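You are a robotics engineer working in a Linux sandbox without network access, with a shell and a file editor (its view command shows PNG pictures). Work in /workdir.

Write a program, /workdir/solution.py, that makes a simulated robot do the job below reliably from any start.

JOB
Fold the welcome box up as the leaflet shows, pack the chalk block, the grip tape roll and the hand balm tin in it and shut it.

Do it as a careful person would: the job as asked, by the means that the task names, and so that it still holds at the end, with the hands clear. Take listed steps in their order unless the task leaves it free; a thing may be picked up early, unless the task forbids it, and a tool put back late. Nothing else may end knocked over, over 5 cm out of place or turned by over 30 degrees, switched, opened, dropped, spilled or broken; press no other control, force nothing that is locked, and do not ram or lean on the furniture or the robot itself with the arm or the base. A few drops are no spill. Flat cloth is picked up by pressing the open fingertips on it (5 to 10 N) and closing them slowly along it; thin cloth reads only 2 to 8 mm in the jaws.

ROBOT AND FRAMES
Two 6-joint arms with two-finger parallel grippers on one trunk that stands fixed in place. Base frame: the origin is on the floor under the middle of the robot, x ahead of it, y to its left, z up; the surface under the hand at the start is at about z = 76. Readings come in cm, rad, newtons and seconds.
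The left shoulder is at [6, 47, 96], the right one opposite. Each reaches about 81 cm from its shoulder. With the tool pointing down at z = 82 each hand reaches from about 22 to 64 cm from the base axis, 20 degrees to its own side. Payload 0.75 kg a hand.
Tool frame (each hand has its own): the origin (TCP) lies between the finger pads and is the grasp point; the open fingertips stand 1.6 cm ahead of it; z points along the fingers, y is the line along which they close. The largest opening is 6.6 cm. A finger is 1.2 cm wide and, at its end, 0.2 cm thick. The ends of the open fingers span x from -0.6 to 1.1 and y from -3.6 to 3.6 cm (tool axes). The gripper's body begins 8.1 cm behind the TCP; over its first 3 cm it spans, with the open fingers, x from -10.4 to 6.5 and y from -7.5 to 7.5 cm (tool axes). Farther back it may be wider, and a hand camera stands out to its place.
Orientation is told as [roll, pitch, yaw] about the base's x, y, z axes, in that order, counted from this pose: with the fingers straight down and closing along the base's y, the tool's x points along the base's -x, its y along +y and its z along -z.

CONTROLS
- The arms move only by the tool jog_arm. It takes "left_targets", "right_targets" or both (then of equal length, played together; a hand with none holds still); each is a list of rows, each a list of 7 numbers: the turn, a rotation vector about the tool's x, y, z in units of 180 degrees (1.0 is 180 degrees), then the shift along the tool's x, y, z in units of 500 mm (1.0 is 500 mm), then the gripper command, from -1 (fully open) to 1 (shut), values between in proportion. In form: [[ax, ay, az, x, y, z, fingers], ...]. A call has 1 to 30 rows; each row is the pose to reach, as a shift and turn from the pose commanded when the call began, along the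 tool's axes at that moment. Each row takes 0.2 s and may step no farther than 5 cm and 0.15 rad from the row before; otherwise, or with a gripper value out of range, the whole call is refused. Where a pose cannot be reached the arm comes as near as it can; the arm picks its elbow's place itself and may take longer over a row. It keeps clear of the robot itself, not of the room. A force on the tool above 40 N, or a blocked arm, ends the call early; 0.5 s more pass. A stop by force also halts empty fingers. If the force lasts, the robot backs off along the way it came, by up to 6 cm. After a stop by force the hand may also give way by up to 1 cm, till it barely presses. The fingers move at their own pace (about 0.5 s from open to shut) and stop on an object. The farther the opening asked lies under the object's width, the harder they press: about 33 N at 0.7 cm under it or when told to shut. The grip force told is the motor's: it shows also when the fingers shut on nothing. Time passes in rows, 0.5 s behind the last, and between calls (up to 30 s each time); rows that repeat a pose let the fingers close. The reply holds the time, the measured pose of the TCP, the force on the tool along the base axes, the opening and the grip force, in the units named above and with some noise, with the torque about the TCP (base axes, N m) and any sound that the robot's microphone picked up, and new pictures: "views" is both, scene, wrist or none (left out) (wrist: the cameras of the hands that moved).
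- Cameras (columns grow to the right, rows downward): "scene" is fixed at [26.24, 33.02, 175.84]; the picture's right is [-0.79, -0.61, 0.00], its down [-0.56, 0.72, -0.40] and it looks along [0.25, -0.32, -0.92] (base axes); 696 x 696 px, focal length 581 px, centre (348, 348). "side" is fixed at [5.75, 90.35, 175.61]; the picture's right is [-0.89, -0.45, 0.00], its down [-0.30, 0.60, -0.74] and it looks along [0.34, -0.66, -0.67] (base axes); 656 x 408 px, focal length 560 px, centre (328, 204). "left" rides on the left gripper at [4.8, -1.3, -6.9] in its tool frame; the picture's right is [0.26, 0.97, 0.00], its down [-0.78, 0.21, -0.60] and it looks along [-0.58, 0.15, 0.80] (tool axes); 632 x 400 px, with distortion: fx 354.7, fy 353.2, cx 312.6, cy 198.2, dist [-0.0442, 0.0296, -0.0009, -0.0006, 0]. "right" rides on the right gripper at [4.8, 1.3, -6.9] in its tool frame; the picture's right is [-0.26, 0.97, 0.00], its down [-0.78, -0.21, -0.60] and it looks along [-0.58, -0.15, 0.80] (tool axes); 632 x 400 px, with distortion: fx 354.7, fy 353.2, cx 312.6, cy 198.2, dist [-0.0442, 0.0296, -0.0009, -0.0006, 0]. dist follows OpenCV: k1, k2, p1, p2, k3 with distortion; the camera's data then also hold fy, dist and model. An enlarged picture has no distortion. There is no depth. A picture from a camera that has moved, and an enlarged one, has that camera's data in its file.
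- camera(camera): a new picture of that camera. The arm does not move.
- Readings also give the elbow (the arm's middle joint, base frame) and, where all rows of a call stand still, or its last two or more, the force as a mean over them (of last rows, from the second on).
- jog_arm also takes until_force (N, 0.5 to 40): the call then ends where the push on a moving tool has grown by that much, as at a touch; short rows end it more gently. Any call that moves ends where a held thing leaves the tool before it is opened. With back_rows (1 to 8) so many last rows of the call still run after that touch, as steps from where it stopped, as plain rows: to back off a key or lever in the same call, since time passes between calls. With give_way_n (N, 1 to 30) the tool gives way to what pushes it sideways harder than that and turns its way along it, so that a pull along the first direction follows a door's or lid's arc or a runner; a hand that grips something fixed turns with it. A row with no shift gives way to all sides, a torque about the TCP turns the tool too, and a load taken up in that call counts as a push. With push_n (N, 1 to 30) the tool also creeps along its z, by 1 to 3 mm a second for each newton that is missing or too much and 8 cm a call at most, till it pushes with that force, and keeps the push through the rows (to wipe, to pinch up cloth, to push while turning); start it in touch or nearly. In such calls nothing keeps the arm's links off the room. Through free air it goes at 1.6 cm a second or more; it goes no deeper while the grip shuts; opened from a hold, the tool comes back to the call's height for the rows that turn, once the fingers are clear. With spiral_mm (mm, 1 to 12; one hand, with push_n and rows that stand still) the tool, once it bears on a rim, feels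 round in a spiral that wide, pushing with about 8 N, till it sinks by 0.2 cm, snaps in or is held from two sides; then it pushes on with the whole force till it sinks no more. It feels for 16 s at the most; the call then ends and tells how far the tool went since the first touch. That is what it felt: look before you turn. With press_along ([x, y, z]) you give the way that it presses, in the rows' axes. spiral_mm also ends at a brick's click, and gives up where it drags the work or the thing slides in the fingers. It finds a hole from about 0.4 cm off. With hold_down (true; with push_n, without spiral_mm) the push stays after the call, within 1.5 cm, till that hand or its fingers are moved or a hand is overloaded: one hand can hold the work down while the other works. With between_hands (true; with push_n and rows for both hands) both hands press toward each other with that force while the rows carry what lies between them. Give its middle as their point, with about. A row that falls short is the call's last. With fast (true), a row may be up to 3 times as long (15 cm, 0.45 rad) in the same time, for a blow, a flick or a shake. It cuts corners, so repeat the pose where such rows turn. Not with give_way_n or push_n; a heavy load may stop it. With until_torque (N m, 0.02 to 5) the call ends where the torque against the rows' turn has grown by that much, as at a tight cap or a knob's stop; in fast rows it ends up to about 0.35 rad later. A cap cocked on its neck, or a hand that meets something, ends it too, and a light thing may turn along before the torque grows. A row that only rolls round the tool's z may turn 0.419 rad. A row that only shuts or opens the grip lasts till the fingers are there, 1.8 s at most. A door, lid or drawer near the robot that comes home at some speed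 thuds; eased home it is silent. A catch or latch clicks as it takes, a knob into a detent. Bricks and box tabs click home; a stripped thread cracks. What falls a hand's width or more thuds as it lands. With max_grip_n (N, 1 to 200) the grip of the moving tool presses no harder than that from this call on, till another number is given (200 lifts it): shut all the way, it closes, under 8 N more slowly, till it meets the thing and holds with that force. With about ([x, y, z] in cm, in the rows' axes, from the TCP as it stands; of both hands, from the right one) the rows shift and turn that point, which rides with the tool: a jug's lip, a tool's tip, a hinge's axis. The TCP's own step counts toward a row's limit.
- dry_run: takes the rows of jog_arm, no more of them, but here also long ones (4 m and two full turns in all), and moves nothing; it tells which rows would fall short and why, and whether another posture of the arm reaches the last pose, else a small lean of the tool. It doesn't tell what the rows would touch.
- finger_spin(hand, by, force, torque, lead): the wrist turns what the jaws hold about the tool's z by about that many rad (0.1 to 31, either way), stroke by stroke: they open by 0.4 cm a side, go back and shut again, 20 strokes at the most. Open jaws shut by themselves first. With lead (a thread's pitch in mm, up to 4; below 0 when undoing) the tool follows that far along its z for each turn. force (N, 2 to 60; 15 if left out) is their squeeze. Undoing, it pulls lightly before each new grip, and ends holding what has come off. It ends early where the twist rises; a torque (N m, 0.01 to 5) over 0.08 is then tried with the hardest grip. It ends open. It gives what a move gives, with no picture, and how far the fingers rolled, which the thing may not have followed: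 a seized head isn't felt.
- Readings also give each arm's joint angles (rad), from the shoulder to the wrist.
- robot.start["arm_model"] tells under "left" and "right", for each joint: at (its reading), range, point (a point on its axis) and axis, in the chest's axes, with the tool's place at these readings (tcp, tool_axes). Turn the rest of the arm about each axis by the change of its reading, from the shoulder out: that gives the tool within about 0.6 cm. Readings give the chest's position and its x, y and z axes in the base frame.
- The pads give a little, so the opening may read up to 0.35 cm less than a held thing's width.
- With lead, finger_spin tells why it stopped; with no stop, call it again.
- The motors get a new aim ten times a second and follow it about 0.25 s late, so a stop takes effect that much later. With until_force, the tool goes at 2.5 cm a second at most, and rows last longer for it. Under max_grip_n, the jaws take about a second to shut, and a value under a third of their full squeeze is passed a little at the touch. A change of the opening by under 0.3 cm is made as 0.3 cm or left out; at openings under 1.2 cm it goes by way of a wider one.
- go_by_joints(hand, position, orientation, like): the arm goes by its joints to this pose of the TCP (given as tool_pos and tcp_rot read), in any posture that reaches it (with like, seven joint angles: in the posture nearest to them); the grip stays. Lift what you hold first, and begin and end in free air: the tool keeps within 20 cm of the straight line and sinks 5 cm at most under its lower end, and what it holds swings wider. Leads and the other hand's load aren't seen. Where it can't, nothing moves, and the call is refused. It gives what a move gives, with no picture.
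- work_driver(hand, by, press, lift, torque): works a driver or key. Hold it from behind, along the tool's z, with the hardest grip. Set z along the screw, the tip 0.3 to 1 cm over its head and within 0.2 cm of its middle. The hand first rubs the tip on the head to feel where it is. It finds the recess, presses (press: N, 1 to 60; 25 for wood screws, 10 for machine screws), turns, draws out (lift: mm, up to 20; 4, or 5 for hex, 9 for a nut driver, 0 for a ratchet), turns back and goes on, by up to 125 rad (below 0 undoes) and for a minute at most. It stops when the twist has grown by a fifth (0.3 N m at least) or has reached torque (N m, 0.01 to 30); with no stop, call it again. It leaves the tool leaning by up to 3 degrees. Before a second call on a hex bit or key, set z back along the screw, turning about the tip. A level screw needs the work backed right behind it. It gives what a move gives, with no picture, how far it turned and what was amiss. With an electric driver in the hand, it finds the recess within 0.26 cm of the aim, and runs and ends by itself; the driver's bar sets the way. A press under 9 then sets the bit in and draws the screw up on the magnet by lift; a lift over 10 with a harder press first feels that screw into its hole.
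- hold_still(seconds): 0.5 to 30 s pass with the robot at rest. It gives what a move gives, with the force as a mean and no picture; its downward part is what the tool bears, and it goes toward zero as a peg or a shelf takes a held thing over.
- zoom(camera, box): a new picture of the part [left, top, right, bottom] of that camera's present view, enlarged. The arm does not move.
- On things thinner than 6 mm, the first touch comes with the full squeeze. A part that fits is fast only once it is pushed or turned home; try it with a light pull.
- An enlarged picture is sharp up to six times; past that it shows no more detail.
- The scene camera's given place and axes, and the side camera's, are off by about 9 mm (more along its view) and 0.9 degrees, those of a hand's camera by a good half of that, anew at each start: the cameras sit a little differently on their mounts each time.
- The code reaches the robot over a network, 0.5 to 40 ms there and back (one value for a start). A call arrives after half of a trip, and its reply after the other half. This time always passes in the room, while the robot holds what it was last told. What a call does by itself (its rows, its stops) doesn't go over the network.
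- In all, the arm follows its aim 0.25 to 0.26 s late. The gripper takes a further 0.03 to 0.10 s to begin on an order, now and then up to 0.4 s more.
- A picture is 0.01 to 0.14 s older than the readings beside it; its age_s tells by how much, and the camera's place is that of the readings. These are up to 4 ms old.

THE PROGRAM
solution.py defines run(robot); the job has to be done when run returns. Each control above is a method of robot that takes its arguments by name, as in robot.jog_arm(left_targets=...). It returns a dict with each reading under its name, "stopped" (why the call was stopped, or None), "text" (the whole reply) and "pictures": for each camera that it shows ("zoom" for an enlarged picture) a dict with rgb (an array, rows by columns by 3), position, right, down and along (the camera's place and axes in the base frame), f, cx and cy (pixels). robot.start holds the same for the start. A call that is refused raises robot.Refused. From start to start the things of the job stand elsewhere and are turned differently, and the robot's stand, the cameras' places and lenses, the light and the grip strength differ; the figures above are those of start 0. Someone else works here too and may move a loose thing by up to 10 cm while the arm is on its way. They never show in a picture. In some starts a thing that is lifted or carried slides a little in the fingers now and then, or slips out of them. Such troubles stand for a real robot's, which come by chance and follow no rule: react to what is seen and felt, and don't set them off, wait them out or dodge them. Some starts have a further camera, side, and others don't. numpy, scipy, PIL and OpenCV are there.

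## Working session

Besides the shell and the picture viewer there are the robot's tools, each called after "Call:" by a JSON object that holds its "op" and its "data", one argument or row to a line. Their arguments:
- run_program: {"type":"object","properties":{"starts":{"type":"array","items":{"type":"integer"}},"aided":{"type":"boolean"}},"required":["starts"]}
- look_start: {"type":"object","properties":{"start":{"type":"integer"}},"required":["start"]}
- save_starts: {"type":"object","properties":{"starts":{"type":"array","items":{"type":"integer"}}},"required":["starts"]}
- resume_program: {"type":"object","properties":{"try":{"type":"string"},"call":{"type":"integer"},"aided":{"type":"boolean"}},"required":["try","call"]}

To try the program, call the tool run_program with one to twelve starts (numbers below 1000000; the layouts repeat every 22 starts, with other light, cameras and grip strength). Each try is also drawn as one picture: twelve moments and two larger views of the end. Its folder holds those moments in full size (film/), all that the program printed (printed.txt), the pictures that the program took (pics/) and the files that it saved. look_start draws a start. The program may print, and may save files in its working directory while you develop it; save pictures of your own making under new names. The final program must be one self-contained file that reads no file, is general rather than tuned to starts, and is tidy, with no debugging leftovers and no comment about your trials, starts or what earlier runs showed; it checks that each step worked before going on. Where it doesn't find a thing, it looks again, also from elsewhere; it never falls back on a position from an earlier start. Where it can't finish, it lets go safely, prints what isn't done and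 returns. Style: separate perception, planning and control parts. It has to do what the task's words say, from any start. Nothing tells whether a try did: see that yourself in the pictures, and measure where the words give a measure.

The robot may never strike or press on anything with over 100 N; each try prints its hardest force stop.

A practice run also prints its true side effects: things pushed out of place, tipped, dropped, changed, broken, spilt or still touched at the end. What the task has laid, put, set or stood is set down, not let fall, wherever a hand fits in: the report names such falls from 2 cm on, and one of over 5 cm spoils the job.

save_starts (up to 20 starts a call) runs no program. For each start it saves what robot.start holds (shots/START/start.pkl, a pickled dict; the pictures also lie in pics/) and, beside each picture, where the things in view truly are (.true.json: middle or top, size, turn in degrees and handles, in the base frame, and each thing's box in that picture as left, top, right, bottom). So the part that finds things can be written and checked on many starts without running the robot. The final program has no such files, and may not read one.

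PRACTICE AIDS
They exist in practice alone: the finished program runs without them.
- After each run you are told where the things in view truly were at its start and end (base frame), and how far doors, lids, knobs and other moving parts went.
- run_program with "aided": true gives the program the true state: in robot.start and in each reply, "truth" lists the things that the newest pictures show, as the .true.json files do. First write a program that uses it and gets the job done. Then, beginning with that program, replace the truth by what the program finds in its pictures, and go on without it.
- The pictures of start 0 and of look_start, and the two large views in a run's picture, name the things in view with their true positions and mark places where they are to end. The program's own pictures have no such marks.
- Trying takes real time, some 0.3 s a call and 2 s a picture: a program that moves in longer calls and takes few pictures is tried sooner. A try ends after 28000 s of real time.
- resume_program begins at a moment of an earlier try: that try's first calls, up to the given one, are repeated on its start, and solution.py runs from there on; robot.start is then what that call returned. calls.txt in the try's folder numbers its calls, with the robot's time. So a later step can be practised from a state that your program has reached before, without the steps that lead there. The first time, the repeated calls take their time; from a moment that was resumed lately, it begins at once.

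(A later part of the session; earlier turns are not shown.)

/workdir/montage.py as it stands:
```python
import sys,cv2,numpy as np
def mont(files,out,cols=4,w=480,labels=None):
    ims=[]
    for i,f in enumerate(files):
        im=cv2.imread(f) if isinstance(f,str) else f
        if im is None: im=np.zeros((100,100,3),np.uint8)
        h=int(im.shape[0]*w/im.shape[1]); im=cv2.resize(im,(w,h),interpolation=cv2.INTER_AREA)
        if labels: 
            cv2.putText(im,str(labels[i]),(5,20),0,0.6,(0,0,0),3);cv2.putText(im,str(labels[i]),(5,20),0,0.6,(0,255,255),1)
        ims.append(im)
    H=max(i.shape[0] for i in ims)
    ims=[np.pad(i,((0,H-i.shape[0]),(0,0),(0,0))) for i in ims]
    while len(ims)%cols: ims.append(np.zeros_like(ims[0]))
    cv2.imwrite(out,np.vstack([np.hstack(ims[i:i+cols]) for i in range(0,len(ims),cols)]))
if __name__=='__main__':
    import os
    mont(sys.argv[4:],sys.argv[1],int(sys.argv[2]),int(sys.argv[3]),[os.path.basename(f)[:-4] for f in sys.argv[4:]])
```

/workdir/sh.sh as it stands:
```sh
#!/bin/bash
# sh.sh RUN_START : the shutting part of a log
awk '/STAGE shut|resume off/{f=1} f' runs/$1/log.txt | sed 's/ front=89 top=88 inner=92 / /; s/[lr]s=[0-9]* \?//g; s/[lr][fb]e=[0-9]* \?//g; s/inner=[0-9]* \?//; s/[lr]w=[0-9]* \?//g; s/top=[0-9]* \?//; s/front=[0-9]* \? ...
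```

```bash
cd /workdir && cat d_hand.py dev.py mk.py
```

```text
# ----------------------------------------------------------------------------------------------
# Control: moving one arm
# ----------------------------------------------------------------------------------------------

class Hand:
    """Moves the fingertips along steps, leading each joint by its sag, its dead band and its load."""

    def __init__(self, robot, name):
        self.robot, self.name, self.reply = robot, name, robot.start
        self.model = ArmModel(name, robot.start)
        self.q = self.model.read_joints(self.reply)
        self.aim, self.band, self.force, self.opening = None, np.zeros(6), np.zeros(3), OPEN
        self.jarred, self.parked, self.clicks = False, False, 0

    @property
    def gap(self):
        return self.reply[self.name + '_grip_width']

    @property
    def squeeze(self):
        return self.reply[self.name + '_gripper_force']

    @property
    def meant(self):
        return Step(*self.model.tip(self.q), self.opening, self.force)

    @property
    def actual(self):
        return Step(*self.model.tip(self.model.read_joints(self.reply)), self.opening)

    @property
    def lag(self):
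        return self.actual.tip - self.meant.tip

    def adopt(self, aim):
        """The robot now aims at this pose, and is where its readings say."""
        self.aim, self.q, self.force = aim, self.model.read_joints(self.reply), np.zeros(3)
        sag, band = self.model.slack(self.q)
        aimed = self.model.nominal_joints(*aim, near=self.q)
        self.band = np.zeros(6) if aimed is None else np.clip((aimed - self.q - sag) / band, -1, 1)

    def place_by_joints(self, tcp, axes):
        """Goes to a pose as the readings tell it, which also settles where the robot aims."""
        orientation = Rotation.from_matrix(axes @ DOWN).as_euler('xyz')
        self.reply = self.robot.go_by_joints(hand=self.name, position=tcp.tolist(), orientation=orientation.tolist())
        self.adopt((tcp, axes))
        self.jarred = False

    def rows(self, steps, pace):
        """For each row: the pose to aim at, the opening, and the joints, dead bands and force that go with it."""
        model, rows = self.model, []
        last, q, band, force = self.meant, self.q, self.band, self.force
        for step in steps:
            twist = turn_vector(last.axes.T @ step.axes)
            count = math.ceil(max(norm(step.tip - last.tip) / pace, norm(twist) / min(0.11, 0.02 + pace / 10),
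                                  norm(step.force - last.force) / 6, 1e-3))
            opening = last.opening if step.opening is None else step.opening
            for share in np.arange(1, count + 1) / count:
                new = model.joints(last.tip + share * (step.tip - last.tip), last.axes @ turn(share * twist), q)
                if new is None:
                    raise Trouble('the %s arm cannot reach' % self.name)
                push = last.force + share * (step.force - last.force)
                sag, width = model.slack(new)
                lead = model.wind_up(new, push)
                swung = np.clip(band + (new - q + 0.1 * (lead - model.wind_up(new, force))) / 4e-4, -1, 1)
                if np.abs((swung - band) * width).max() > 0.012:
                    aim = q + model.slack(q)[0] + width * swung + model.wind_up(q, force)
                    rows.append((model.nominal(aim), rows[-1][1] if rows else self.opening, q, swung, force))
                q, band, force = new, swung, push
                rows.append((model.nominal(q + sag + width * band + lead), opening, q, band, force))
            last = step.using(opening)
        return rows

    def follow(self, steps, pace=1.0, wait=0, **options):
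        """Plays the steps, about so many cm a row, then waits so many rows; tells whether nothing stopped them."""
        rows = self.rows(steps, pace)
        rows += rows[-1:] * wait
        for first in range(0, len(rows), 30):
            batch, (tcp, axes) = rows[first:first + 30], self.aim
            targets = [[*(turn_vector(axes.T @ to_axes) / np.pi).tolist(), *((to - tcp) @ axes / 50).tolist(),
                        float(np.clip(1 - 2 * opening / OPEN, -1, 1))] for (to, to_axes), opening, *_ in batch]
            self.reply = self.robot.jog_arm(**{self.name + '_targets': targets}, views='none', **options)
            self.aim, self.opening, self.q, self.band, self.force = batch[-1]
            self.parked, self.clicks = False, self.clicks + self.reply['text'].count('click')
            if 'out of reach' in self.reply['text']:
                self.place_by_joints(*self.model.read_pose(self.reply))
                raise Trouble('the %s arm cannot reach' % self.name)
            if self.reply['stopped']:
                self.opening = self.opening if self.squeeze > 10 else self.gap
                q = self.model.read_joints(self.reply)
                self.adopt(self.model.nominal(q + self.model.slack(q)[0] * ('held thing' in self.reply['stopped'])))
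                self.jarred = True
                return False
        return True

    def settle(self, step, most=1.2):
        """Leads the last step further, by so many cm at most, until the fingertips are as low as it asks."""
        lead = 0.0
        for _ in range(4):
            short = self.actual.tip[2] - step.tip[2]
            if short < 0.1 or lead >= most:
                return
            lead = min(lead + short, most)
            self.follow([Step(step.tip - lead * UP, step.axes, step.opening, step.force)], pace=0.4, wait=1)

    def grip(self, opening, wait=3, **options):
        return self.follow([self.meant.using(opening)], wait=wait, **options)

    def let_go(self, opening, distance=6.0):
        """Eases off, opens, and draws the fingers out along their length, even if a stop comes between."""
        here = self.actual
        eased = here.shifted((0.2 + abs(here.axes[2, 1]) * (opening - self.gap) / 2) * UP)
        for _ in range(4):
            if self.follow([eased, eased.using(opening)], wait=1) and self.follow(
                    [self.within_reach(eased.withdrawn(distance, opening))], pace=1.5):
                return
        raise Trouble('the %s hand is stuck' % self.name)

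    def within_reach(self, step):
        """The step, drawn towards the shoulder by up to 10 cm if the arm needs that."""
        for _ in range(20):
            if ease(self.model, [step]) < 0:
                step = step.shifted(-0.5 * unit((step.tip - self.model.shoulder) * [1, 1, 0]))
        return step

    def way_to(self, goal, height):
        """Steps up to a height, across with the wrist turning the way that its joints allow, and down to the goal."""
        start = self.meant.using(force=np.zeros(3))
        end = self.model.joints(goal.tip, goal.axes)
        if end is None:
            raise Trouble('the %s arm cannot reach' % self.name)
        first, last = start.tip + UP * max(height - start.tip[2], 0), goal.tip + UP * max(height - goal.tip[2], 0)
        steps = [Step(first, start.axes)]
        count = math.ceil(max(np.abs(end - self.q).max() / 0.3, norm(last - first) / 10, 1))
        for share in np.arange(1, count + 1) / count:
            tip, axes = self.model.tip(self.q + share * (end - self.q))
            tip[2] = first[2] + share * (last[2] - first[2])
            steps.append(Step(tip, axes, goal.opening))
        return [self.within_reach(step) for step in steps] + [goal]

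    def travel(self, goal, height=TABLE + 9, **options):
        height = max(height, TABLE + 24) if self.parked else height
        if self.jarred:
            self.follow(self.way_to(goal, height)[:1], pace=2.0, wait=1)
            self.place_by_joints(*self.aim)
        return self.follow(self.way_to(goal, height), pace=3.5, **options)

    def park(self):
        """Rises, and goes to the side, out of the other arm's way and out of the scene camera's."""
        if not self.parked:
            if self.aim is not None and self.actual.tip[2] < TABLE + 24:
                self.follow(self.way_to(self.meant, TABLE + 25)[:1], pace=3.0)
            self.place_by_joints(np.array([25.0, -72 * self.model.side, 106]), about(UP, -45 * self.model.side) @ DOWN)
            self.parked = True

# ---------------- development harness ----------------
import pickle, base64, zlib
np.set_printoptions(precision=2, suppress=True, linewidth=200)
TRUE = {'left side': 'left side', 'right side': 'right side', 'front wall': 'front', 'wall top': 'top', 'inner wall': 'inner',
        'back wall': 'back', 'lid': 'lid', 'lid flap': 'flap', 'left lid wing': 'left wing', 'right lid wing': 'right wing'}
SHORT = {n: (''.join(w[0] for w in n.split()) if ' ' in n else n) for n in FLAPS}
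import builtins
LOG = open('log.txt', 'w')
def print(*a, **k): builtins.print(*a, file=LOG, flush=True, **k)
class Spy:
    def __init__(s, robot, n=0):
        s.t = 0; s.gaps = {}; s.r, s.start, s.Refused, s.n, s.last, s.log = robot, robot.start, robot.Refused, n, robot.start, []
    def __getattr__(s, k):
        f = getattr(s.r, k)
        def call(**kw):
            r = s.last = f(**kw); s.n += 1; s.t = r.get('t', s.t)
            if 'left_grip_width' in r: s.gaps = {a: b for a, b in r.items() if a not in ('pictures', 'truth', 'text')}
            for l in r['text'].split('\n'):
                if not l.startswith(('t:', 'left_', 'right_', 'chest', 'left joints allow', 'right joints allow', 'stops so far')) and l.strip() and k not in ('camera', 'zoom'): print('  >>', s.n, l[:220])
            return r
        return call
def true_angles(r):
    return {TRUE.get(t['name'][12:], t['name'][12:]): t['now'] for t in r.get('truth', []) if 'now' in t and t['name'].startswith('welcome')}
def fmt(a): return ' '.join('%s=%.0f' % (SHORT[k], v) for k, v in a.items() if abs(v) > 1.5)
KEEP = [True]
_observe = Tracker.observe
def observe(self, view):
    self.drawing = None; camera = view.camera
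    if KEEP[0]: pickle.dump((self.state, self.cover, self.strayed, self.loose, SPY.last, {h: m.__dict__ for h, m in self.models.items()}, SPY.gaps), open('o%03d.pkl' % SPY.n, 'wb'))
    ok = _observe(self, view); im = view.rgb[:, :, ::-1].copy(); r = SPY.last
    if self.drawing:
        for u, s, m in zip(*self.drawing[:3]):
            if s: cv2.circle(im, (int(u[0] + .5), int(u[1] + .5)), 1, (0, 255, 0) if m else (0, 0, 255), -1)
    cv2.imwrite('k%03d.jpg' % SPY.n, im)
    tb = [t for t in r.get('truth', []) if t['name'] == 'welcome box']
    print('%d t%.0f see %s %s %s' % (SPY.n, SPY.t, camera, 'ok' if ok else 'FAIL', np.sum(list(self.support.values()), 0)), self.state[self.POSE].round(1),
          ' '.join('%s=%.0f%s' % (SHORT[k], v, '?' if self.doubt(k) > 3 else '') for k, v in self.box.angles.items() if abs(v) > 1.5),
          *(['| true', tb[0]['centre'][:2], tb[0]['yaw'], 'tilt%s' % tb[0]['tilt'] if tb[0]['tilt'] else ''] if tb else []), fmt(true_angles(r)))
    return ok
Tracker.observe = observe
_follow = Hand.follow
VERBOSE = [True]
def follow(self, steps, pace=1.0, wait=0, **o):
    ok = _follow(self, steps, pace, wait, **o); r = self.reply
    SPY.log.append((self.name, self.q, self.band, self.force, self.aim, self.model.read_joints(r), r[self.name + '_wrist_force'], r[self.name + '_moment']))
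    if VERBOSE[0] and pace < 3: print('   %d %s lag' % (SPY.n, self.name[0]), self.lag, 'F', r[self.name + '_wrist_force'], 'w', self.gap, 'gf', self.squeeze)
    return ok
Hand.follow = follow
def note(self, what, cam='left'):
    r = SPY.camera(camera=cam); cv2.imwrite('k%03d.jpg' % SPY.n, r['pictures'][cam]['rgb'][:, :, ::-1].copy())
    tb = [t for t in r.get('truth', []) if t['name'] == 'welcome box']
    print('%d note %s' % (SPY.n, what), *([tb[0]['centre'], tb[0]['yaw'], tb[0]['tilt']] if tb else []), fmt(true_angles(r)))
Job.note = note
def overview(job, what='', rad=20):
    c = SPY.start['pictures']['scene'] if 'scene' in SPY.start.get('pictures', {}) else job.scene0
    X = job.box.at(0, 2, 3); P = picture_pose(c); l = (X - P[0]) @ P[1]; u = l[:2] / l[2] * c['f'] + c['cx']; k = c['f'] * rad / norm(X - c['position'])
    r = SPY.zoom(camera='scene', box=[int(max(0, u[0] - k)), int(max(0, u[1] - k)), int(min(696, u[0] + k)), int(min(696, u[1] + k))])
    cv2.imwrite('k%03d.jpg' % SPY.n, r['pictures']['zoom']['rgb'][:, :, ::-1].copy())
    print('%d over %s' % (SPY.n, what), fmt(true_angles(r)))
def save(job, tag):
    keep = [(o, o.robot) for o in (job, job.left, job.right)]
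    for o, _ in keep: o.robot = None
    reps = job.left.reply, job.right.reply
    for h in (job.left, job.right): h.reply = {k: v for k, v in h.reply.items() if k not in ('pictures', 'truth')}
    job.tracker.drawing = None
    def plain(o): return {k: ({n: (*g.place, g.yaw) for n, g in v.items()} if k == 'goods' else v) for k, v in o.__dict__.items() if k not in ('model', 'models', 'left', 'right', 'tracker', 'robot') and not callable(v)}
    pickle.dump([plain(o) for o in (job, job.left, job.right, job.left.model, job.right.model, job.tracker)], open('s%03d.pkl' % SPY.n, 'wb'))
    for o, r in keep: o.robot = r
    job.left.reply, job.right.reply = reps
    if tag: print('== SAVED', SPY.n, tag)
def begin(robot):
    global SPY
    SPY = Spy(robot, globals().get('RESUME_AT', 0))
    if 'RESUME' not in globals():
        job = Job(SPY); job.scene0 = {k: v for k, v in robot.start['pictures']['scene'].items() if k != 'rgb'}; return job
    objs = [c.__new__(c) for c in (Job, Hand, Hand, ArmModel, ArmModel, Tracker)]
    for o, d in zip(objs, pickle.loads(zlib.decompress(base64.b64decode(RESUME)))): o.__dict__.update(d)
    job, l, r, lm, rm, tr = objs
    job.left, job.right, job.tracker, l.model, r.model, tr.models = l, r, tr, lm, rm, {'left': lm, 'right': rm}
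    job.robot = l.robot = r.robot = SPY
    for h in (l, r): h.__dict__.setdefault('jarred', False); h.__dict__.setdefault('parked', False); h.__dict__.setdefault('clicks', 0)
    job.goods = {n: Good(n, *v) for n, v in job.__dict__.get('goods', {}).items()}
    tr.__dict__.setdefault('locked', ())
    t = truth_box(job); off = {k: round(v - job.box.angles[k]) for k, v in t.angles.items() if abs(v - job.box.angles[k]) > 6 and k not in ('top', 'inner')}
    print('resume off', t.origin - job.box.origin, round(t.yaw - job.box.yaw), off)
    if not globals().get('LAX') and (off or norm(t.origin - job.box.origin) > 1): raise SystemExit('diverged')
    return job
_run = run
def whole(job):
    global Job
    cls = Job; Job = lambda robot: job
    try: _run(job.robot)
    finally: Job = cls
def run(robot):
    job = begin(robot)
    try: trial(job)
    except Exception:
        import traceback; print(traceback.format_exc()[-900:])
    finally: pickle.dump(SPY.log, open('log.pkl', 'wb'))
def probe(job, jaws, n, tag=''):
    hand = job.left; a, m = hand.actual, hand.meant
    r = SPY.camera(camera='left'); cv2.imwrite('k%03d.jpg' % SPY.n, r['pictures']['left']['rgb'][:, :, ::-1].copy())
    t = [t for t in r['truth'] if t['name'] == 'welcome box']; c = np.array(t[0]['centre']) if t else np.zeros(3)
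    if not hasattr(jaws, 'c0'): jaws.c0 = c
    y = a.axes[:, 1] * np.sign(a.axes[:, 1] @ jaws.out); A = a.tip - y * hand.gap / 2 - jaws.pivot; B = a.tip + y * hand.gap / 2 - jaws.pivot
    print('  %d %s A %.2f %.2f B %.2f %.2f tl %.1f w %.2f/%.2f gf %.1f Fz %.0f box %.1f' % (SPY.n, tag, A @ jaws.out, A[2] + .15, B @ jaws.out, B[2] + .15,
          np.degrees(turn_vector(a.axes @ m.axes.T) @ jaws.axis), hand.gap, hand.opening, hand.squeeze, hand.reply['left_wrist_force'][2], (c - jaws.c0) @ jaws.out), fmt({k: v for k, v in true_angles(r).items() if k in n}))

def truth_box(job):
    """the true box in the estimate's frame (dev only)"""
    ang, tb = {}, None
    for cam in ('scene', 'left'):
        r = SPY.camera(camera=cam); ang.update(true_angles(r))
        tb = next((t for t in r.get('truth', []) if t['name'] == 'welcome box'), tb)
    return Box(tb['centre'][0] + 0.8, tb['centre'][1], tb['yaw'], {**job.box.angles, **ang})
def resync(job):
    for h in (job.left, job.right):
        h.reply = SPY.start; h.opening = OPEN; h.place_by_joints(*h.model.read_pose(SPY.start))
    job.tracker.expect(truth_box(job), 0.5, stirred=1.0); job.inspect(job.box.at(0, -3))
_inspect = Job.inspect
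def inspect(self, *a, **k):
    _inspect(self, *a, **k); save(self, None)
Job.inspect = inspect
def multi(job, what, cams=('side', 'scene', 'left'), names=('back', 'lid', 'flap', 'left wing', 'right wing', 'top')):
    ang, tb = {}, None
    for cam in cams:
        r = SPY.camera(camera=cam); ang.update(true_angles(r))
        tb = next((t for t in r.get('truth', []) if t['name'] == 'welcome box'), tb)
        if cam == cams[0]: n = SPY.n; cv2.imwrite('k%03d.jpg' % n, r['pictures'][cam]['rgb'][:, :, ::-1].copy())
    print('%d note %s' % (n, what), *([tb['centre'], tb['yaw'], tb['tilt']] if tb else []), ' '.join('%s=%.0f' % (SHORT[k], ang[k]) for k in names if k in ang))
Job.multi = multi

_attempt = Job.attempt
def attempt(self, stage):
    print('== STAGE', stage.__name__, SPY.n, 't%.0f' % SPY.t); save(self, None) if self.left.aim else 0
    return _attempt(self, stage)
Job.attempt = attempt
_sight = Job.sight
def sight(self, view, name, near, spread):
    g = _sight(self, view, name, near, spread); im = view.rgb[:, :, ::-1].copy()
    t = [t for t in SPY.last.get('truth', []) if t['name'] == name]
    if g: cv2.polylines(im, [np.round(cv2.convexHull(view.project(self.tracker.pose_of(view), g.corners).astype('f4')) * 16).astype('i4')], True, (0, 255, 0), 1, cv2.LINE_AA, 4)
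    cv2.imwrite('g%03d%s.jpg' % (SPY.n, name[0]), im); pickle.dump((view.rgb, view.hidden, view.focal, view.centre, self.tracker.pose_of(view), near, spread), open('g%03d%s.pkl' % (SPY.n, name[0]), 'wb'))
    print(SPY.n, 'sight', view.camera, name[:5], *((g.place, '%.0f' % g.yaw, 'box', ((g.place - self.box.origin) @ self.box.axes)[:2]) if g else ('NONE',)), *(('| true', t[0]['centre'], t[0]['yaw'], t[0]['tilt'] or '') if t else ()))
    return g
Job.sight = sight
import sys, base64, zlib
parts = ['a_geo.py', 'b_see.py', 'c_plan.py', 'd_hand.py', 'e_job.py']
s = '\n'.join(open(p).read() for p in parts)
if sys.argv[1:] != ['final']:
    s += open('dev.py').read() + '\n\n' + open('e.py').read()
    if len(sys.argv) > 2:
        s += '\nRESUME_AT = %s\nRESUME = %r\n' % (sys.argv[-1], base64.b64encode(zlib.compress(open('%s/s%03d.pkl' % (sys.argv[1], int(sys.argv[2])), 'rb').read())).decode())
open('solution.py', 'w').write(s); compile(s, 'solution.py', 'exec')
```

```bash
cd /workdir && for s in 1 9 3 14 2 4 5 6 13 19 20; do echo "-- $s"; grep -E "note pressed|see left ok|over " runs/071_start$s/log.txt | tail -2 | sed 's/.*| true//; s/ front=89 top=88 inner=92 / /; s/[lr]s=[0-9]* \?//g; s/[lr][fb]e=[0-9]* \?//g' | cut -c1-140; done; N=40 W=150 X=' lag' ./sh.sh 071_start14
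```

```text
-- 1
 [41.2, 20.4] -10.0  lid=96 top=86 lw=88 inner=93 back=87 flap=84 front=89 rw=88
645 over  
-- 9
 [42.3, 19.7] -10.0  lid=96 top=95 lw=90 inner=84 flap=84 front=89 back=87 
651 over  
-- 3
 [41.2, 20.0] -11.0  lid=95 back=87 top=89 lw=88 rw=91 flap=82 inner=92
584 over  
-- 14
 [45.9, 19.6] -11.0  lid=80 lw=88 flap=87 top=95 inner=84 front=89 back=86 rw=88
1033 over  
-- 2
 [40.1, 20.3] -11.0  lid=95 back=87 top=88 lw=89 rw=88 flap=84 inner=92
605 over  
-- 4
 [41.1, 20.2] -10.0  lid=95 back=87 top=88 lw=89 rw=89 flap=82 inner=92
606 over  
-- 5
 [41.0, 19.9] -10.0  lid=95 back=87 top=86 lw=88 rw=92 flap=83 inner=94
632 over  
-- 6
 [41.1, 19.2] -13.0  lid=96 top=95 lw=88 inner=84 flap=84 back=87 front=89 rw=88
658 over  
-- 13
 [40.3, 19.8] -13.0  top=86 lid=95 inner=94 front=89 flap=82 lw=89 rw=88 
657 over  
-- 19
 [41.6, 20.1] -11.0  lid=95 top=86 lw=88 inner=93 flap=84 back=87 front=89 rw=88
686 over  
-- 20
 [41.4, 20.0] -10.0  lid=95 top=87 lw=89 back=87 inner=93 flap=84 front=89 
745 over  
== STAGE shut 587 t1433
594 note lid 62 [41.2, 19.9, 76.1] -10.0 0 back=91 lid=64 flap=44 
597 note flap in [41.2, 20.3, 76.1] -11.0 0 flap=99 back=85 lid=76 
600 note lowered [41.4, 20.3, 76.1] -10.0 0 flap=103 back=85 lid=76 
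603 note lowered [41.4, 20.3, 76.1] -10.0 0 flap=104 back=86 lid=80 
606 note lowered [41.4, 20.3, 76.1] -10.0 0 flap=109 back=89 lid=78 
611 note settled [41.5, 20.3, 76.1] -11.0 0 flap=111 back=87 lid=79 
614 note off [41.4, 19.9, 76.1] -10.0 0 lid=74 flap=94 back=91 
617 note pressed [41.5, 19.8, 76.1] -11.0 0 flap=94 lid=75 back=91 
625 t1512 see left ok [119 162] [ 41.5  20.2 -10.3] back=86 lid=82 flap=50? | true [41.5, 19.8] -11.0  lid=80 flap=87 back=86 
627 t1514 see left FAIL [153 160] [ 41.5  20.2 -10.3] back=86 lid=82 flap=50? | true [41.5, 19.8] -11.0  flap=87 lid=80 
629 t1519 see left ok [186 187] [ 41.4  20.3 -10.4] back=86 lid=81 flap=74 | true [41.5, 19.8] -11.0  lid=80 flap=87 back=86 
636 note lid 62 [41.5, 19.8, 76.1] -11.0 0 back=86 flap=87 lid=80 
639 note flap in [41.8, 20.5, 76.1] -10.0 0 flap=87 back=85 lid=80 
642 note lowered [41.9, 20.6, 76.1] -10.0 0 flap=87 back=85 lid=80 
645 note lowered [42.0, 20.7, 76.1] -11.0 0 flap=87 back=85 lid=80 
648 note lowered [42.0, 20.7, 76.1] -11.0 0 flap=87 back=85 lid=80 
650 note settled [42.2, 20.8, 76.1] -11.0 0 flap=87 back=85 lid=80 
660 t1585 see left ok [194 199] [ 41.9  20.3 -10.3] back=86 lid=81 flap=74 ? ? | true [42.0, 19.8] -11.0  lid=80 flap=87 back=86 
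662 t1587 see left FAIL [158 164] [ 41.9  20.3 -10.3] back=86 lid=81 flap=74? ? ? | true [42.0, 19.8] -11.0  flap=87 lid=80 
664 t1592 see left ok [186 186] [ 41.9  20.3 -10.4] back=86 lid=81 flap=75 ? ? | true [42.0, 19.8] -11.0  lid=80 flap=87 top=95 inner=84 front=89 back
671 note lid 62 [42.0, 19.9, 76.2] -10.0 0 flap=87 back=86 lid=80 
674 note flap in [42.2, 20.3, 76.2] -10.0 0 flap=87 back=85 lid=80 
677 note lowered [42.4, 20.4, 76.1] -11.0 0 flap=87 back=85 lid=80 
680 note lowered [42.4, 20.4, 76.1] -11.0 0 flap=87 back=85 lid=80 
683 note lowered [42.5, 20.5, 76.1] -11.0 0 flap=87 back=85 lid=80 
685 note settled [42.7, 20.7, 76.1] -11.0 0 flap=87 back=85 lid=81 
695 t1658 see left ok [166 170] [ 42.3  20.3 -10.3] back=86 lid=81 flap=74 ? ? ? ? | true [42.4, 19.8] -11.0  lid=80 flap=87 top=95 inner=84 back=86 f
697 t1660 see left FAIL [159 161] [ 42.3  20.3 -10.3] back=86 lid=81 flap=74? ? ? ? ? | true [42.4, 19.8] -11.0  flap=87 lid=80 top=95 inner=84 front=
699 t1665 see left ok [177 178] [ 42.3  20.4 -10.4] back=86 lid=81 flap=75 ? ? ? ? | true [42.4, 19.8] -11.0  lid=80 flap=87 top=95 inner=84 front=89 
706 note lid 62 [42.4, 19.9, 76.2] -11.0 0 back=86 flap=87 lid=80 
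709 note flap in [42.8, 20.6, 76.1] -10.0 0 flap=87 back=85 lid=80 
712 note lowered [42.9, 20.7, 76.1] -10.0 0 flap=87 back=85 lid=80 
715 note lowered [43.0, 20.8, 76.1] -10.0 0 flap=87 back=85 lid=80 
718 note lowered [43.0, 20.6, 76.1] -11.0 0 flap=88 back=86 lid=80 
720 note settled [43.1, 20.6, 76.1] -11.0 0 flap=103 back=87 lid=79 
723 note off [42.9, 19.7, 76.1] -11.0 0 lid=78 flap=91 back=88 
726 note pressed [43.0, 19.6, 76.1] -11.0 0 flap=90 lid=78 back=88 
734 t1742 see left ok [186 189] [ 42.9  20.1 -10.5] back=86 lid=81 flap=74 ? ? ? ? | true [43.0, 19.6] -11.0  lid=80 flap=87 top=95 inner=84 back=86 f
736 t1744 see left FAIL [159 162] [ 42.9  20.1 -10.5] back=86 lid=81 flap=74? ? ? ? ? | true [43.0, 19.6] -11.0  flap=87 lid=80 top=95 inner=84 front=
```

```bash
cd /workdir && cat b_see.py | sed -n 150,473p
```

```text
def blue_ends(view, pixels, normals, radii):
    """How far along its normal from each pixel the blue ends, and whether it does within the radius."""
    steps = np.arange(-math.ceil(radii.max()) - 3, math.ceil(radii.max()) + 3.1, 0.5)
    track = pixels[:, None] + steps[None, :, None] * normals[:, None]
    excess, share, blocked = sample(view.excess, track), sample(view.blue, track), sample(view.hidden, track, 1) > 0
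    fall, places = excess[:, 4:-8] - excess[:, 8:-4], steps[6:-6]
    likely = ((share[:, :-12] > BLUE) & (share[:, 10:-2] < 0.08) & ~blocked[:, :-12] & ~blocked[:, 12:]
              & (np.abs(places) <= radii[:, None]) & (fall > 3))
    strength = fall / np.maximum(excess[:, :-12] - excess[:, 10:-2], 6)
    score = likely * np.minimum(strength, 1) * np.exp(-(places / radii[:, None]) ** 2)
    rows, best = np.arange(len(pixels))[:, None], score.argmax(1)[:, None]
    near = np.clip(best + np.arange(-5, 6), 0, len(places) - 1)
    weights = np.maximum(fall[rows, near] - 0.5 * fall[rows, near].max(1, keepdims=True), 0) + 1e-6
    return (places[near] * weights).sum(1) / weights.sum(1), score.max(1) > 0


def likeliest_bend(view, pose, box, choices):
    """Of several settings of the same creases, the one whose drawing is most like the picture."""
    moving = carried_by(choices[0])
    evidence = np.clip((view.blue - 0.08) / 0.1, -1, 1) * (1 - view.hidden)
    rest = paint(view, pose, box, [name for name in PANELS if name not in moving])
    return max(choices, key=lambda angles: (paint(view, pose, box.bent(angles), moving, rest)[1] * evidence).sum())


class TableMap:
    """A picture laid onto the table top as a grid."""

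    CELL, CORNER, SHAPE = 0.5, np.array([10.0, -45.0]), (170, 250)
    PLACES = np.stack(np.indices(SHAPE), -1) * CELL + CORNER

    def __init__(self, view, pose, height=TABLE):
        self.eye = pose[0]
        pixels = view.project(pose, np.dstack([self.PLACES, np.full(self.SHAPE, height)]))
        self.rgb, self.seen = sample(view.rgb, pixels).astype('f4'), sample(view.hidden, pixels, 1) == 0
        self.blue = sample(view.blue, pixels) * self.seen

    @classmethod
    def stamp(cls, box, eye=None):
        """The cells round a box's origin that it covers, from above or as seen from an eye."""
        shape = np.zeros((131, 131), np.uint8)
        for name, (_, _, _, outline) in PANELS.items():
            corners = np.array([box.on(name, x, y) for x, y in outline])
            if eye is not None:
                corners = eye + (corners - eye) * (eye[2] - TABLE) / np.maximum(eye[2] - corners[:, 2:], 2)
            fill(shape, ((corners - box.origin)[:, :2] / cls.CELL + 65)[:, ::-1])
        return shape

    def clutter(self, box):
        """From 0 to 1, how unlike the table round the box each cell looks."""
        tint = cv2.GaussianBlur(np.log(self.rgb + 8), (0, 0), 1)
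        tint = np.dstack([tint[..., 0] - tint[..., 1], tint[..., 2] - tint[..., 1], 0.08 * tint[..., 1]])
        away = np.linalg.norm(self.PLACES - box.origin[:2], axis=2)
        card = cv2.dilate(((self.blue > BLUE) & (away < 33)).astype(np.uint8), np.ones((7, 7), np.uint8)) > 0
        unlike = np.linalg.norm(tint - np.median(tint[self.seen & ~card & (away < 22)], 0), axis=2)
        return np.where(self.seen, np.clip(unlike / 0.04 - 1, 0, 1) * ~card, 0.2).astype('f4')

    def find(self, box, turns, spread=np.inf):
        """The box, turned by one of these angles and shifted by about so much, that best explains the blue."""
        evidence = (self.blue > BLUE).astype('f4') - (self.blue < -0.06)
        strayed = 10 * (np.linalg.norm(self.PLACES - box.origin[:2], axis=2) / spread) ** 2
        best = -np.inf, box
        for yaw in box.yaw + np.asarray(turns):
            shape = self.stamp(box.moved(*box.origin[:2], yaw), self.eye)
            rim = cv2.dilate(shape, np.ones((7, 7), np.uint8)) - shape
            score = cv2.filter2D(evidence, -1, shape.astype('f4') - rim, borderType=cv2.BORDER_CONSTANT) - strayed
            cell = np.unravel_index(score.argmax(), score.shape)
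            if score[cell] > best[0]:
                best = score[cell], box.moved(*self.PLACES[cell], yaw)
        return best[1]


def ramp(values, low, high):
    return np.clip((values - low) / (high - low), 0, 1).astype('f4')


def ring(inner, outer):
    """Weights that take the mean of the table's cells between two radii."""
    away = np.hypot(*(np.indices((25, 25)) - 12)) * TableMap.CELL
    cells = ((away >= inner) & (away <= outer)).astype('f4')
    return cells / cells.sum()


class GoodsFinder:
    """Finds the goods in a picture by their colours, which it measures against the wood of the table, and by their edges."""

    RIMS = {CHALK: ((1, 0), (1, 1)), ROLL: ((1, 0), (1, 1), (0.55, 1)), TIN: ((0.96, 0), (1, 0.55), (0.97, 1), (0.84, 1))}

    def __init__(self, view, pose):
        self.view, self.pose = view, pose
        self.cells = view.project(pose, np.dstack([TableMap.PLACES, np.full(TableMap.SHAPE, TABLE + 3)]))
        smooth = cv2.GaussianBlur(view.rgb.astype('f4'), (0, 0), 0.8)
        logs, self.tones = np.log(smooth + 6), np.log(smooth + 25)
        tint = np.dstack([logs[..., 0] - logs[..., 1], logs[..., 1] - logs[..., 2], logs[..., 1]])
        table = sample(tint, self.cells)[np.linalg.norm(TableMap.PLACES - (42, 0), axis=2) < 28]
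        wood = table[(table[:, 0] > 0.02) & (table[:, 0] < 0.3) & (table[:, 1] > 0.12) & (table[:, 2] > 4.4)]
        usual = np.percentile(wood, 30, axis=0) if len(wood) > 30 else (0.11, 0.23, 5.0)
        red, yellow, light = np.moveaxis(tint - usual, 2, 0)
        self.shown = 1 - view.hidden.astype('f4')
        crimson = ramp(red - 0.8 * yellow, 0.15, 0.3) * ramp(red, 0.08, 0.16) * self.shown
        other = self.shown - crimson
        grey = ramp(yellow, -0.05, -0.12) * ramp(view.blue, BLUE + 0.02, BLUE - 0.06) * other
        black = ramp(light + np.clip(4 * yellow + 0.5, 0, 0.4), -0.5, -0.8) * ramp(view.blue, BLUE + 0.1, BLUE) * other
        self.marks = {CHALK: grey * (1 - black) / 0.6, ROLL: black / 0.8, TIN: crimson / 0.7}
        self.bodies = {CHALK: grey, ROLL: black, TIN: np.maximum(crimson, 0.6 * grey * (1 - black))}

    def spots(self, name, near, spread):
        """Where the good's colours stand out from what is round them, the likeliest first."""
        marks = sample(self.marks[name], self.cells)
        score = np.minimum(cv2.filter2D(marks, -1, ring(0, 2.1)), 1.1) - 2 * cv2.filter2D(marks, -1, ring(4.2, 5.7))
        score -= 0.3 * (np.linalg.norm(TableMap.PLACES - near[:2], axis=2) / spread) ** 4
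        peaks = (score > 0.25) & (score == cv2.dilate(score, np.ones((11, 11), np.uint8)))
        return TableMap.PLACES[peaks][np.argsort(-score[peaks])[:3]]

    def silhouette(self, corners, grown=0.0):
        corners = corners + grown / 2.3 * (corners - corners.mean(0)) * (1, 1, 0)
        return cv2.convexHull(self.view.project(self.pose, corners).astype('f4'))[:, 0]

    def under(self, hull, image):
        """The sum of an image's values under a silhouette."""
        low, high = np.clip([hull.min(0), hull.max(0) + 2], 0, image.shape[::-1]).astype(int)
        part = image[low[1]:high[1], low[0]:high[0]]
        return part[fill(np.zeros(part.shape, np.uint8), hull - low) > 0].sum() if part.size else 0.0

    def fitted(self, good, evidence):
        """How much evidence the good and its top cover once it is shifted and turned for the most, and that good."""
        def covered(corners):
            return sum(self.under(self.silhouette(part), evidence) for part in (corners, corners[len(corners) // 2:]))

        best = covered(good.corners)
        ways = [(x, y, 0) for x in (-1, 0, 1) for y in (-1, 0, 1) if x or y] + [(0, 0, 20), (0, 0, -20)] * (good.name == CHALK)
        for step in (0.5, 0.5, 0.5, 0.25, 0.25, 0.12, 0.12, 0.06):
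            for x, y, yaw in step * np.array(ways):
                other = Good(good.name, *good.place + (x, y, 0), good.yaw + yaw)
                merit = covered(other.corners)
                if merit > best:
                    best, good = merit, other
        return best, good

    def rims(self, good):
        """Points on those of the good's level edges that the camera sees, and their normals in the picture."""
        foot, top = good.corners.reshape(2, -1, 3)
        shares = (0.5,) if len(foot) > 4 else np.linspace(0.1, 0.9, 6)
        points, alongs = [], []
        for size, level in self.RIMS[good.name]:
            loop = good.place + size * (foot - good.place) + level * (top - foot)
            for a, b in zip(loop, np.roll(loop, -1, 0)):
                if level == 1 or ((a + b) / 2 - loop.mean(0)) @ (self.pose[0] - a) > 0:
                    points += [a + share * (b - a) for share in shares]
                    alongs += [np.subtract(*self.view.project(self.pose, np.array([a, b])))] * len(shares)
        return np.array(points), np.array([unit([y, -x]) for x, y in alongs])

    def sharpened(self, good):
        """How sharp the picture's edges are under the good's rims once it is shifted and turned for the most, and that good."""
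        shifts = np.c_[(np.indices((51, 51)).reshape(2, -1).T - 25) * 0.08, np.zeros(51 * 51)]
        best = -np.inf, good
        for yaw in good.yaw + (np.arange(-15, 16, 2.5) if good.name == CHALK else np.zeros(1)):
            points, normals = self.rims(Good(good.name, *good.place, yaw))
            pixels = self.view.project(self.pose, points + shifts[:, None])
            steps = np.linalg.norm(sample(self.tones, pixels + 1.3 * normals) - sample(self.tones, pixels - 1.3 * normals), axis=2)
            merits = (steps / (steps + 0.4) * sample(self.shown, pixels)).mean(1) - 0.02 * np.square(shifts).sum(1)
            if merits.max() > best[0]:
                best = merits.max(), Good(good.name, *good.place + shifts[merits.argmax()], yaw)
        return best

    def find(self, name, near, spread):
        """The good, sought within about the spread of a place and standing at its level, or None."""
        body = self.bodies[name]
        for spot in self.spots(name, near, spread):
            sight = np.append(spot, TABLE + 3) - self.pose[0]
            middle = self.pose[0] + sight * (near[2] + 1.8 - self.pose[0][2]) / sight[2]
            fits = [self.fitted(Good(name, *middle[:2], near[2], yaw), 2 * body - self.shown)
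                    for yaw in ((0, 45, 90, 135) if name == CHALK else (0,))]
            sharpness, good = self.sharpened(max(fits, key=lambda fit: fit[0])[1])
            hull, wider = self.silhouette(good.corners), self.silhouette(good.corners, 1.2)
            size, rim = cv2.contourArea(hull), cv2.contourArea(wider) - cv2.contourArea(hull)
            self.merit = sharpness; self.why = sharpness, self.under(hull, self.shown) / size, self.under(hull, body) / size, (self.under(wider, body) - self.under(hull, body)) / rim
            if (sharpness > 0.33 and self.under(hull, self.shown) > 0.75 * size and self.under(hull, body) > 0.35 * size
                    and self.under(wider, body) - self.under(hull, body) < 0.3 * rim):
                return good
        return None


class Tracker:
    """One estimate, with its covariance, of the cameras' and the arms' errors and of the box."""

    PARTS = {'left': slice(0, 18), 'right': slice(18, 36), 'scene': slice(36, 42)}
    POSE, ANGLES, SIZE = slice(42, 45), slice(45, 45 + len(FLAPS)), 45 + len(FLAPS)

    def __init__(self, models, box):
        self.models = models
        joints, mount = [0.03, 0.02, 0.02, 0.06, 0.04, 0.04], [0.45] * 3 + [0.007] * 3
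        spread = (joints + [0.01, 0.01, 0.3, 0.005, 0.005, 1e-4] + mount + joints + [0.5, 0.5, 0.3, 0.005, 0.005, 0.01]
                  + mount + [0.9] * 3 + [0.015] * 3 + [2.0, 2.0, 4.0] + [0.05] * len(FLAPS))
        self.state, self.cover = self.holding(np.zeros(self.SIZE), box), np.diag(np.square(spread))
        self.support, self.strayed, self.loose, self.locked = {}, 0.0, [], ()

    @property
    def box(self):
        return self.box_of(self.state)

    def box_of(self, state):
        return Box(*state[self.POSE], dict(zip(FLAPS, state[self.ANGLES])))

    def holding(self, state, box):
        return np.r_[state[:self.POSE.start], box.origin[:2], box.yaw, [box.angles[name] for name in FLAPS]]

    def doubt(self, name):
        i = self.ANGLES.start + FLAPS.index(name)
        return math.sqrt(self.cover[i, i])

    def expect(self, box, shift=0.0, loose=(), stirred=0.0):
        """The box should now be like this, give or take a shift and a little at each crease. Each loose entry
        names creases that bend together, and the least and the most that they may stand at."""
        self.state, self.strayed = self.holding(self.state, box), math.hypot(self.strayed, shift)
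        self.loose += [entry for entry in loose if entry not in self.loose]
        unknown = [name for names, _, _ in loose for name in names]
        more = [10 if name in unknown else 0 if name in self.locked else stirred if box.angles[name] > 3 else stirred / 5
                for name in FLAPS]
        self.cover += np.diag(np.square([0.0] * self.POSE.start + [shift, shift, 3 * shift] + more))

    def lock(self, angles):
        """These creases are held fast from now on."""
        self.state, self.locked = self.holding(self.state, self.box.bent(angles)), tuple(angles)
        for name in angles:
            i = self.ANGLES.start + FLAPS.index(name)
            self.cover[i], self.cover[:, i], self.cover[i, i] = 0, 0, 0.5 ** 2

    def view_of(self, camera, picture, reply=None):
        """A picture, ready for use, with the joints at which a hand's camera took it."""
        view = View(picture)
        view.camera, view.joints = camera, None
        if camera in self.models:
            view.joints = self.models[camera].picture_joints(picture, reply)
            view.hide_fingers(self.pose_of(view), self.models[camera].tool(view.joints), reply[camera + '_grip_width'])
        return view

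    def pose_of(self, view, state=None):
        """Where the camera truly stood; a longer state ends with a wobble of this one picture."""
        state = self.state if state is None else state
        error = state[self.PARTS[view.camera]]
        if view.joints is None:
            place, axes = view.given[0] + error[:3], turn(error[3:]) @ view.given[1]
        else:
            place, axes = self.models[view.camera].camera(view.joints, error)
        wobble = state[self.SIZE:] if len(state) > self.SIZE else np.zeros(6)
        return place + wobble[:3], turn(wobble[3:]) @ axes

    def slopes(self, view, state, names, points, normals):
        """How far each point moves along its normal in the picture for a change of each part of the state."""
        box, pose = self.box_of(state), self.pose_of(view, state)
        local = (points - pose[0]) @ pose[1]
        depth = np.maximum(local[:, 2:], 0.1)
        pull = np.c_[normals, -(normals * local[:, :2]).sum(1, keepdims=True) / depth] * view.focal[0] / depth
        pull = pull @ pose[1].T
        by_camera = -np.c_[pull, np.cross(points - pose[0], pull)]
        slopes = np.zeros((len(points), self.SIZE + 6))
        slopes[:, self.SIZE:] = by_camera
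        for i in range(self.PARTS[view.camera].start, self.PARTS[view.camera].stop):
            place, axes = self.pose_of(view, state + 1e-4 * (np.arange(len(state)) == i))
            small = axes @ pose[1].T
            slopes[:, i] = by_camera @ np.r_[place - pose[0], small[2, 1], small[0, 2], small[1, 0]] / 1e-4
        slopes[:, self.POSE] = np.c_[pull[:, :2], np.radians(np.cross(points - box.origin, pull)[:, 2])]
        for i, flap in enumerate(FLAPS, self.ANGLES.start):
            carried = np.isin(names, carried_by([flap]))
            pivot, axis, _ = box.crease(flap)
            slopes[carried, i] = np.radians(np.cross(points[carried] - pivot, pull[carried]) @ axis)
        return slopes

    def fit(self, view, guess, names, radii):
        """Draws the estimate, from a guess, onto these panels' borders, seeking them within ever fewer pixels."""
        prior, state = np.r_[guess[:self.SIZE], np.zeros(6)], np.r_[guess, np.zeros(6)][:self.SIZE + 6]
        prior[:self.POSE.start] = self.state[:self.POSE.start]
        cover = np.diag(np.r_[np.zeros(self.SIZE), [0.03 ** 2] * 3, [0.0015 ** 2] * 3])
        cover[:self.SIZE, :self.SIZE] = self.cover
        known = np.linalg.inv(cover)
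        for i, widest in enumerate(radii):
            pose, box = self.pose_of(view, state), self.box_of(state)
            if i % 2 == 0:
                outline = Outline(view, pose, box, names)
            if not len(outline.names):
                return state, self.cover, {}
            points, pixels, normals = outline.drawn(view, pose, box)
            slopes = self.slopes(view, state, outline.names, points, normals)
            radius = np.minimum(3 + 3 * np.sqrt(((slopes @ cover) * slopes).sum(1)), widest)
            offsets, found = blue_ends(view, pixels, normals, radius)
            scale, change = np.maximum(radius / 5, 0.7), np.zeros(len(state))
            for _ in range(5):
                weights = found / (4 * (scale ** 2 + (offsets - slopes @ change) ** 2))
                system = known + slopes.T @ (slopes * weights[:, None])
                change = np.linalg.solve(system, slopes.T @ (weights * offsets) - known @ (state - prior))
            state = state + change
        shown = (sample(view.hidden, np.stack([pixels - 4 * normals, pixels + 4 * normals], 1), 1) == 0).all(1)
        met = shown & found & (np.abs(offsets - slopes @ change) < 1.5)
        self.drawing = pixels, shown, met
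        return state, np.linalg.inv(system)[:self.SIZE, :self.SIZE], {
            name: np.array([met[outline.names == name].sum(), shown[outline.names == name].sum()]) for name in PANELS}

    def observe(self, view):
        """Takes a picture in if the estimate can be made to explain it, loose creases included; tells whether."""
        guess, radii = self.state, (45, 32, 22, 14, 9, 6, 4, 3)
        if self.strayed > 0.7:
            turns = np.arange(-1, 1.01, 0.1) * 9 * self.strayed
            guess = self.holding(guess, TableMap(view, self.pose_of(view)).find(self.box, turns, self.strayed))
        if self.loose:
            moving = carried_by([name for names, _, _ in self.loose for name in names])
            guess, radii = self.fit(view, guess, [name for name in PANELS if name not in moving], radii)[0], radii[4:]
            ranges = [np.arange(least, most + 1, 2.5 * len(self.loose) / len(names)) for names, least, most in self.loose]
            choices = [{name: angle for (names, _, _), angle in zip(self.loose, angles) for name in names}
                       for angles in itertools.product(*ranges)]
            box = self.box_of(guess)
            guess[:self.SIZE] = self.holding(guess, box.bent(likeliest_bend(view, self.pose_of(view, guess), box, choices)))
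        state, cover, self.support = self.fit(view, guess, list(PANELS), radii)
        if not self.borne_out(PANELS, 30) or not all(self.borne_out(carried_by(names), 6) for names, _, _ in self.loose):
            return False
        self.state, self.cover, self.strayed, self.loose = state[:self.SIZE], cover, 0.0, []
        for hand, model in self.models.items():
            model.error = self.state[self.PARTS[hand]].copy()
        return True

    def borne_out(self, names, least):
        """Whether the last picture showed these panels' borders where the estimate has them."""
        met, shown = sum((self.support.get(name, 0) for name in names), np.zeros(2))
        return met >= max(least, 0.55 * shown)
```

```bash
cd /workdir && ls runs/071_start14/k5[89]* runs/071_start14/k6[0-3]* | tr '\n' ' '; python3 montage.py v/m.png 3 520 runs/071_start14/k594.jpg runs/071_start14/k597.jpg runs/071_start14/k603.jpg runs/071_start14/k611.jpg runs/071_start14/k617.jpg runs/071_start14/k625.jpg runs/071_start14/k627.jpg runs/071_start14/k629.jpg; N=40 W=150 ./sh.sh 071_start14 | head -32
```

```text
runs/071_start14/k581.jpg runs/071_start14/k586.jpg runs/071_start14/k594.jpg runs/071_start14/k597.jpg runs/071_start14/k600.jpg runs/071_start14/k603.jpg runs/071_start14/k606.jpg runs/071_start14/k611.jpg runs/071_start14/k614.jpg runs/071_start14/k617.jpg runs/071_start14/k625.jpg runs/071_start14/k627.jpg runs/071_start14/k629.jpg runs/071_start14/k636.jpg runs/071_start14/k639.jpg == STAGE shut 587 t1433
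   591 r lag [-0.03 -0.05  0.07] F [-11.0, -13.3, 5.1] w 3.96 gf 0.1
   592 l lag [-0.01  0.06 -0.03] F [3.2, 1.2, 4.4] w 6.14 gf 0.2
   593 l lag [ 0.03  0.44 -0.42] F [3.5, 3.8, 6.3] w 6.14 gf 0.1
594 note lid 62 [41.2, 19.9, 76.1] -10.0 0 back=91 lid=64 flap=44 
   595 r lag [-0.11 -0.1   0.03] F [-11.9, -15.6, 0.5] w 3.96 gf 0.1
   596 r lag [-0.09  0.04  0.42] F [-12.7, -21.8, 5.1] w 3.96 gf 0.0
597 note flap in [41.2, 20.3, 76.1] -11.0 0 flap=99 back=85 lid=76 
   598 r lag [-0.13  0.15  0.27] F [2.0, 0.6, 5.9] w 3.96 gf 0.0
   599 l lag [ 0.12  0.53 -0.36] F [0.4, 5.2, -5.5] w 6.17 gf 0.1
600 note lowered [41.4, 20.3, 76.1] -10.0 0 flap=103 back=85 lid=76 
   601 r lag [-0.14  0.16  0.35] F [2.9, -0.2, 5.0] w 3.96 gf 0.1
   602 l lag [ 0.2   0.49 -0.29] F [-0.8, 4.1, -3.8] w 6.17 gf 0.3
603 note lowered [41.4, 20.3, 76.1] -10.0 0 flap=104 back=86 lid=80 
   604 r lag [-0.17  0.11  0.27] F [-1.5, -4.7, 5.0] w 3.96 gf 0.2
   605 l lag [0.2  0.48 0.15] F [-4.2, 6.2, 0.6] w 6.14 gf 0.1
606 note lowered [41.4, 20.3, 76.1] -10.0 0 flap=109 back=89 lid=78 
   607 r lag [-0.16  0.16  0.5 ] F [-11.2, -17.6, 7.2] w 3.96 gf 0.4
   608 r lag [-0.11  0.23  0.69] F [-11.6, -15.8, 7.1] w 3.96 gf 0.1
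   609 r lag [-0.01  0.3   0.81] F [-9.8, -13.9, 8.0] w 3.96 gf 0.1
   610 r lag [0.01 0.32 0.9 ] F [-9.4, -13.8, 7.3] w 3.96 gf 0.2
611 note settled [41.5, 20.3, 76.1] -11.0 0 flap=111 back=87 lid=79 
   612 r lag [-0.01  0.08  0.19] F [10.8, 14.5, -8.6] w 3.96 gf 0.1
   613 l lag [ 0.34 -0.    0.97] F [-8.4, 8.2, 11.6] w 6.17 gf 0.3
614 note off [41.4, 19.9, 76.1] -10.0 0 lid=74 flap=94 back=91 
   615 r lag [0.3  0.84 2.9 ] F [-5.7, -5.8, 14.1] w 3.96 gf 0.0
   616 r lag [0.46 1.17 4.01] F [-6.2, -7.1, 19.9] w 3.96 gf 0.0
617 note pressed [41.5, 19.8, 76.1] -11.0 0 flap=94 lid=75 back=91 
   619 l lag [0.08 0.05 0.1 ] F [0.1, -0.8, -6.7] w 6.57 gf 0.0
   620 l lag [-0.05  0.06 -0.05] F [-1.2, -1.3, -7.6] w 6.57 gf 0.1
   621 r lag [-0.05  0.04  0.3 ] F [10.8, 14.7, -4.8] w 3.96 gf 0.0
625 t1512 see left ok [119 162] [ 41.5  20.2 -10.3] back=86 lid=82 flap=50? | true [41.5, 19.8] -11.0  lid=80 flap=87 back=86 
```

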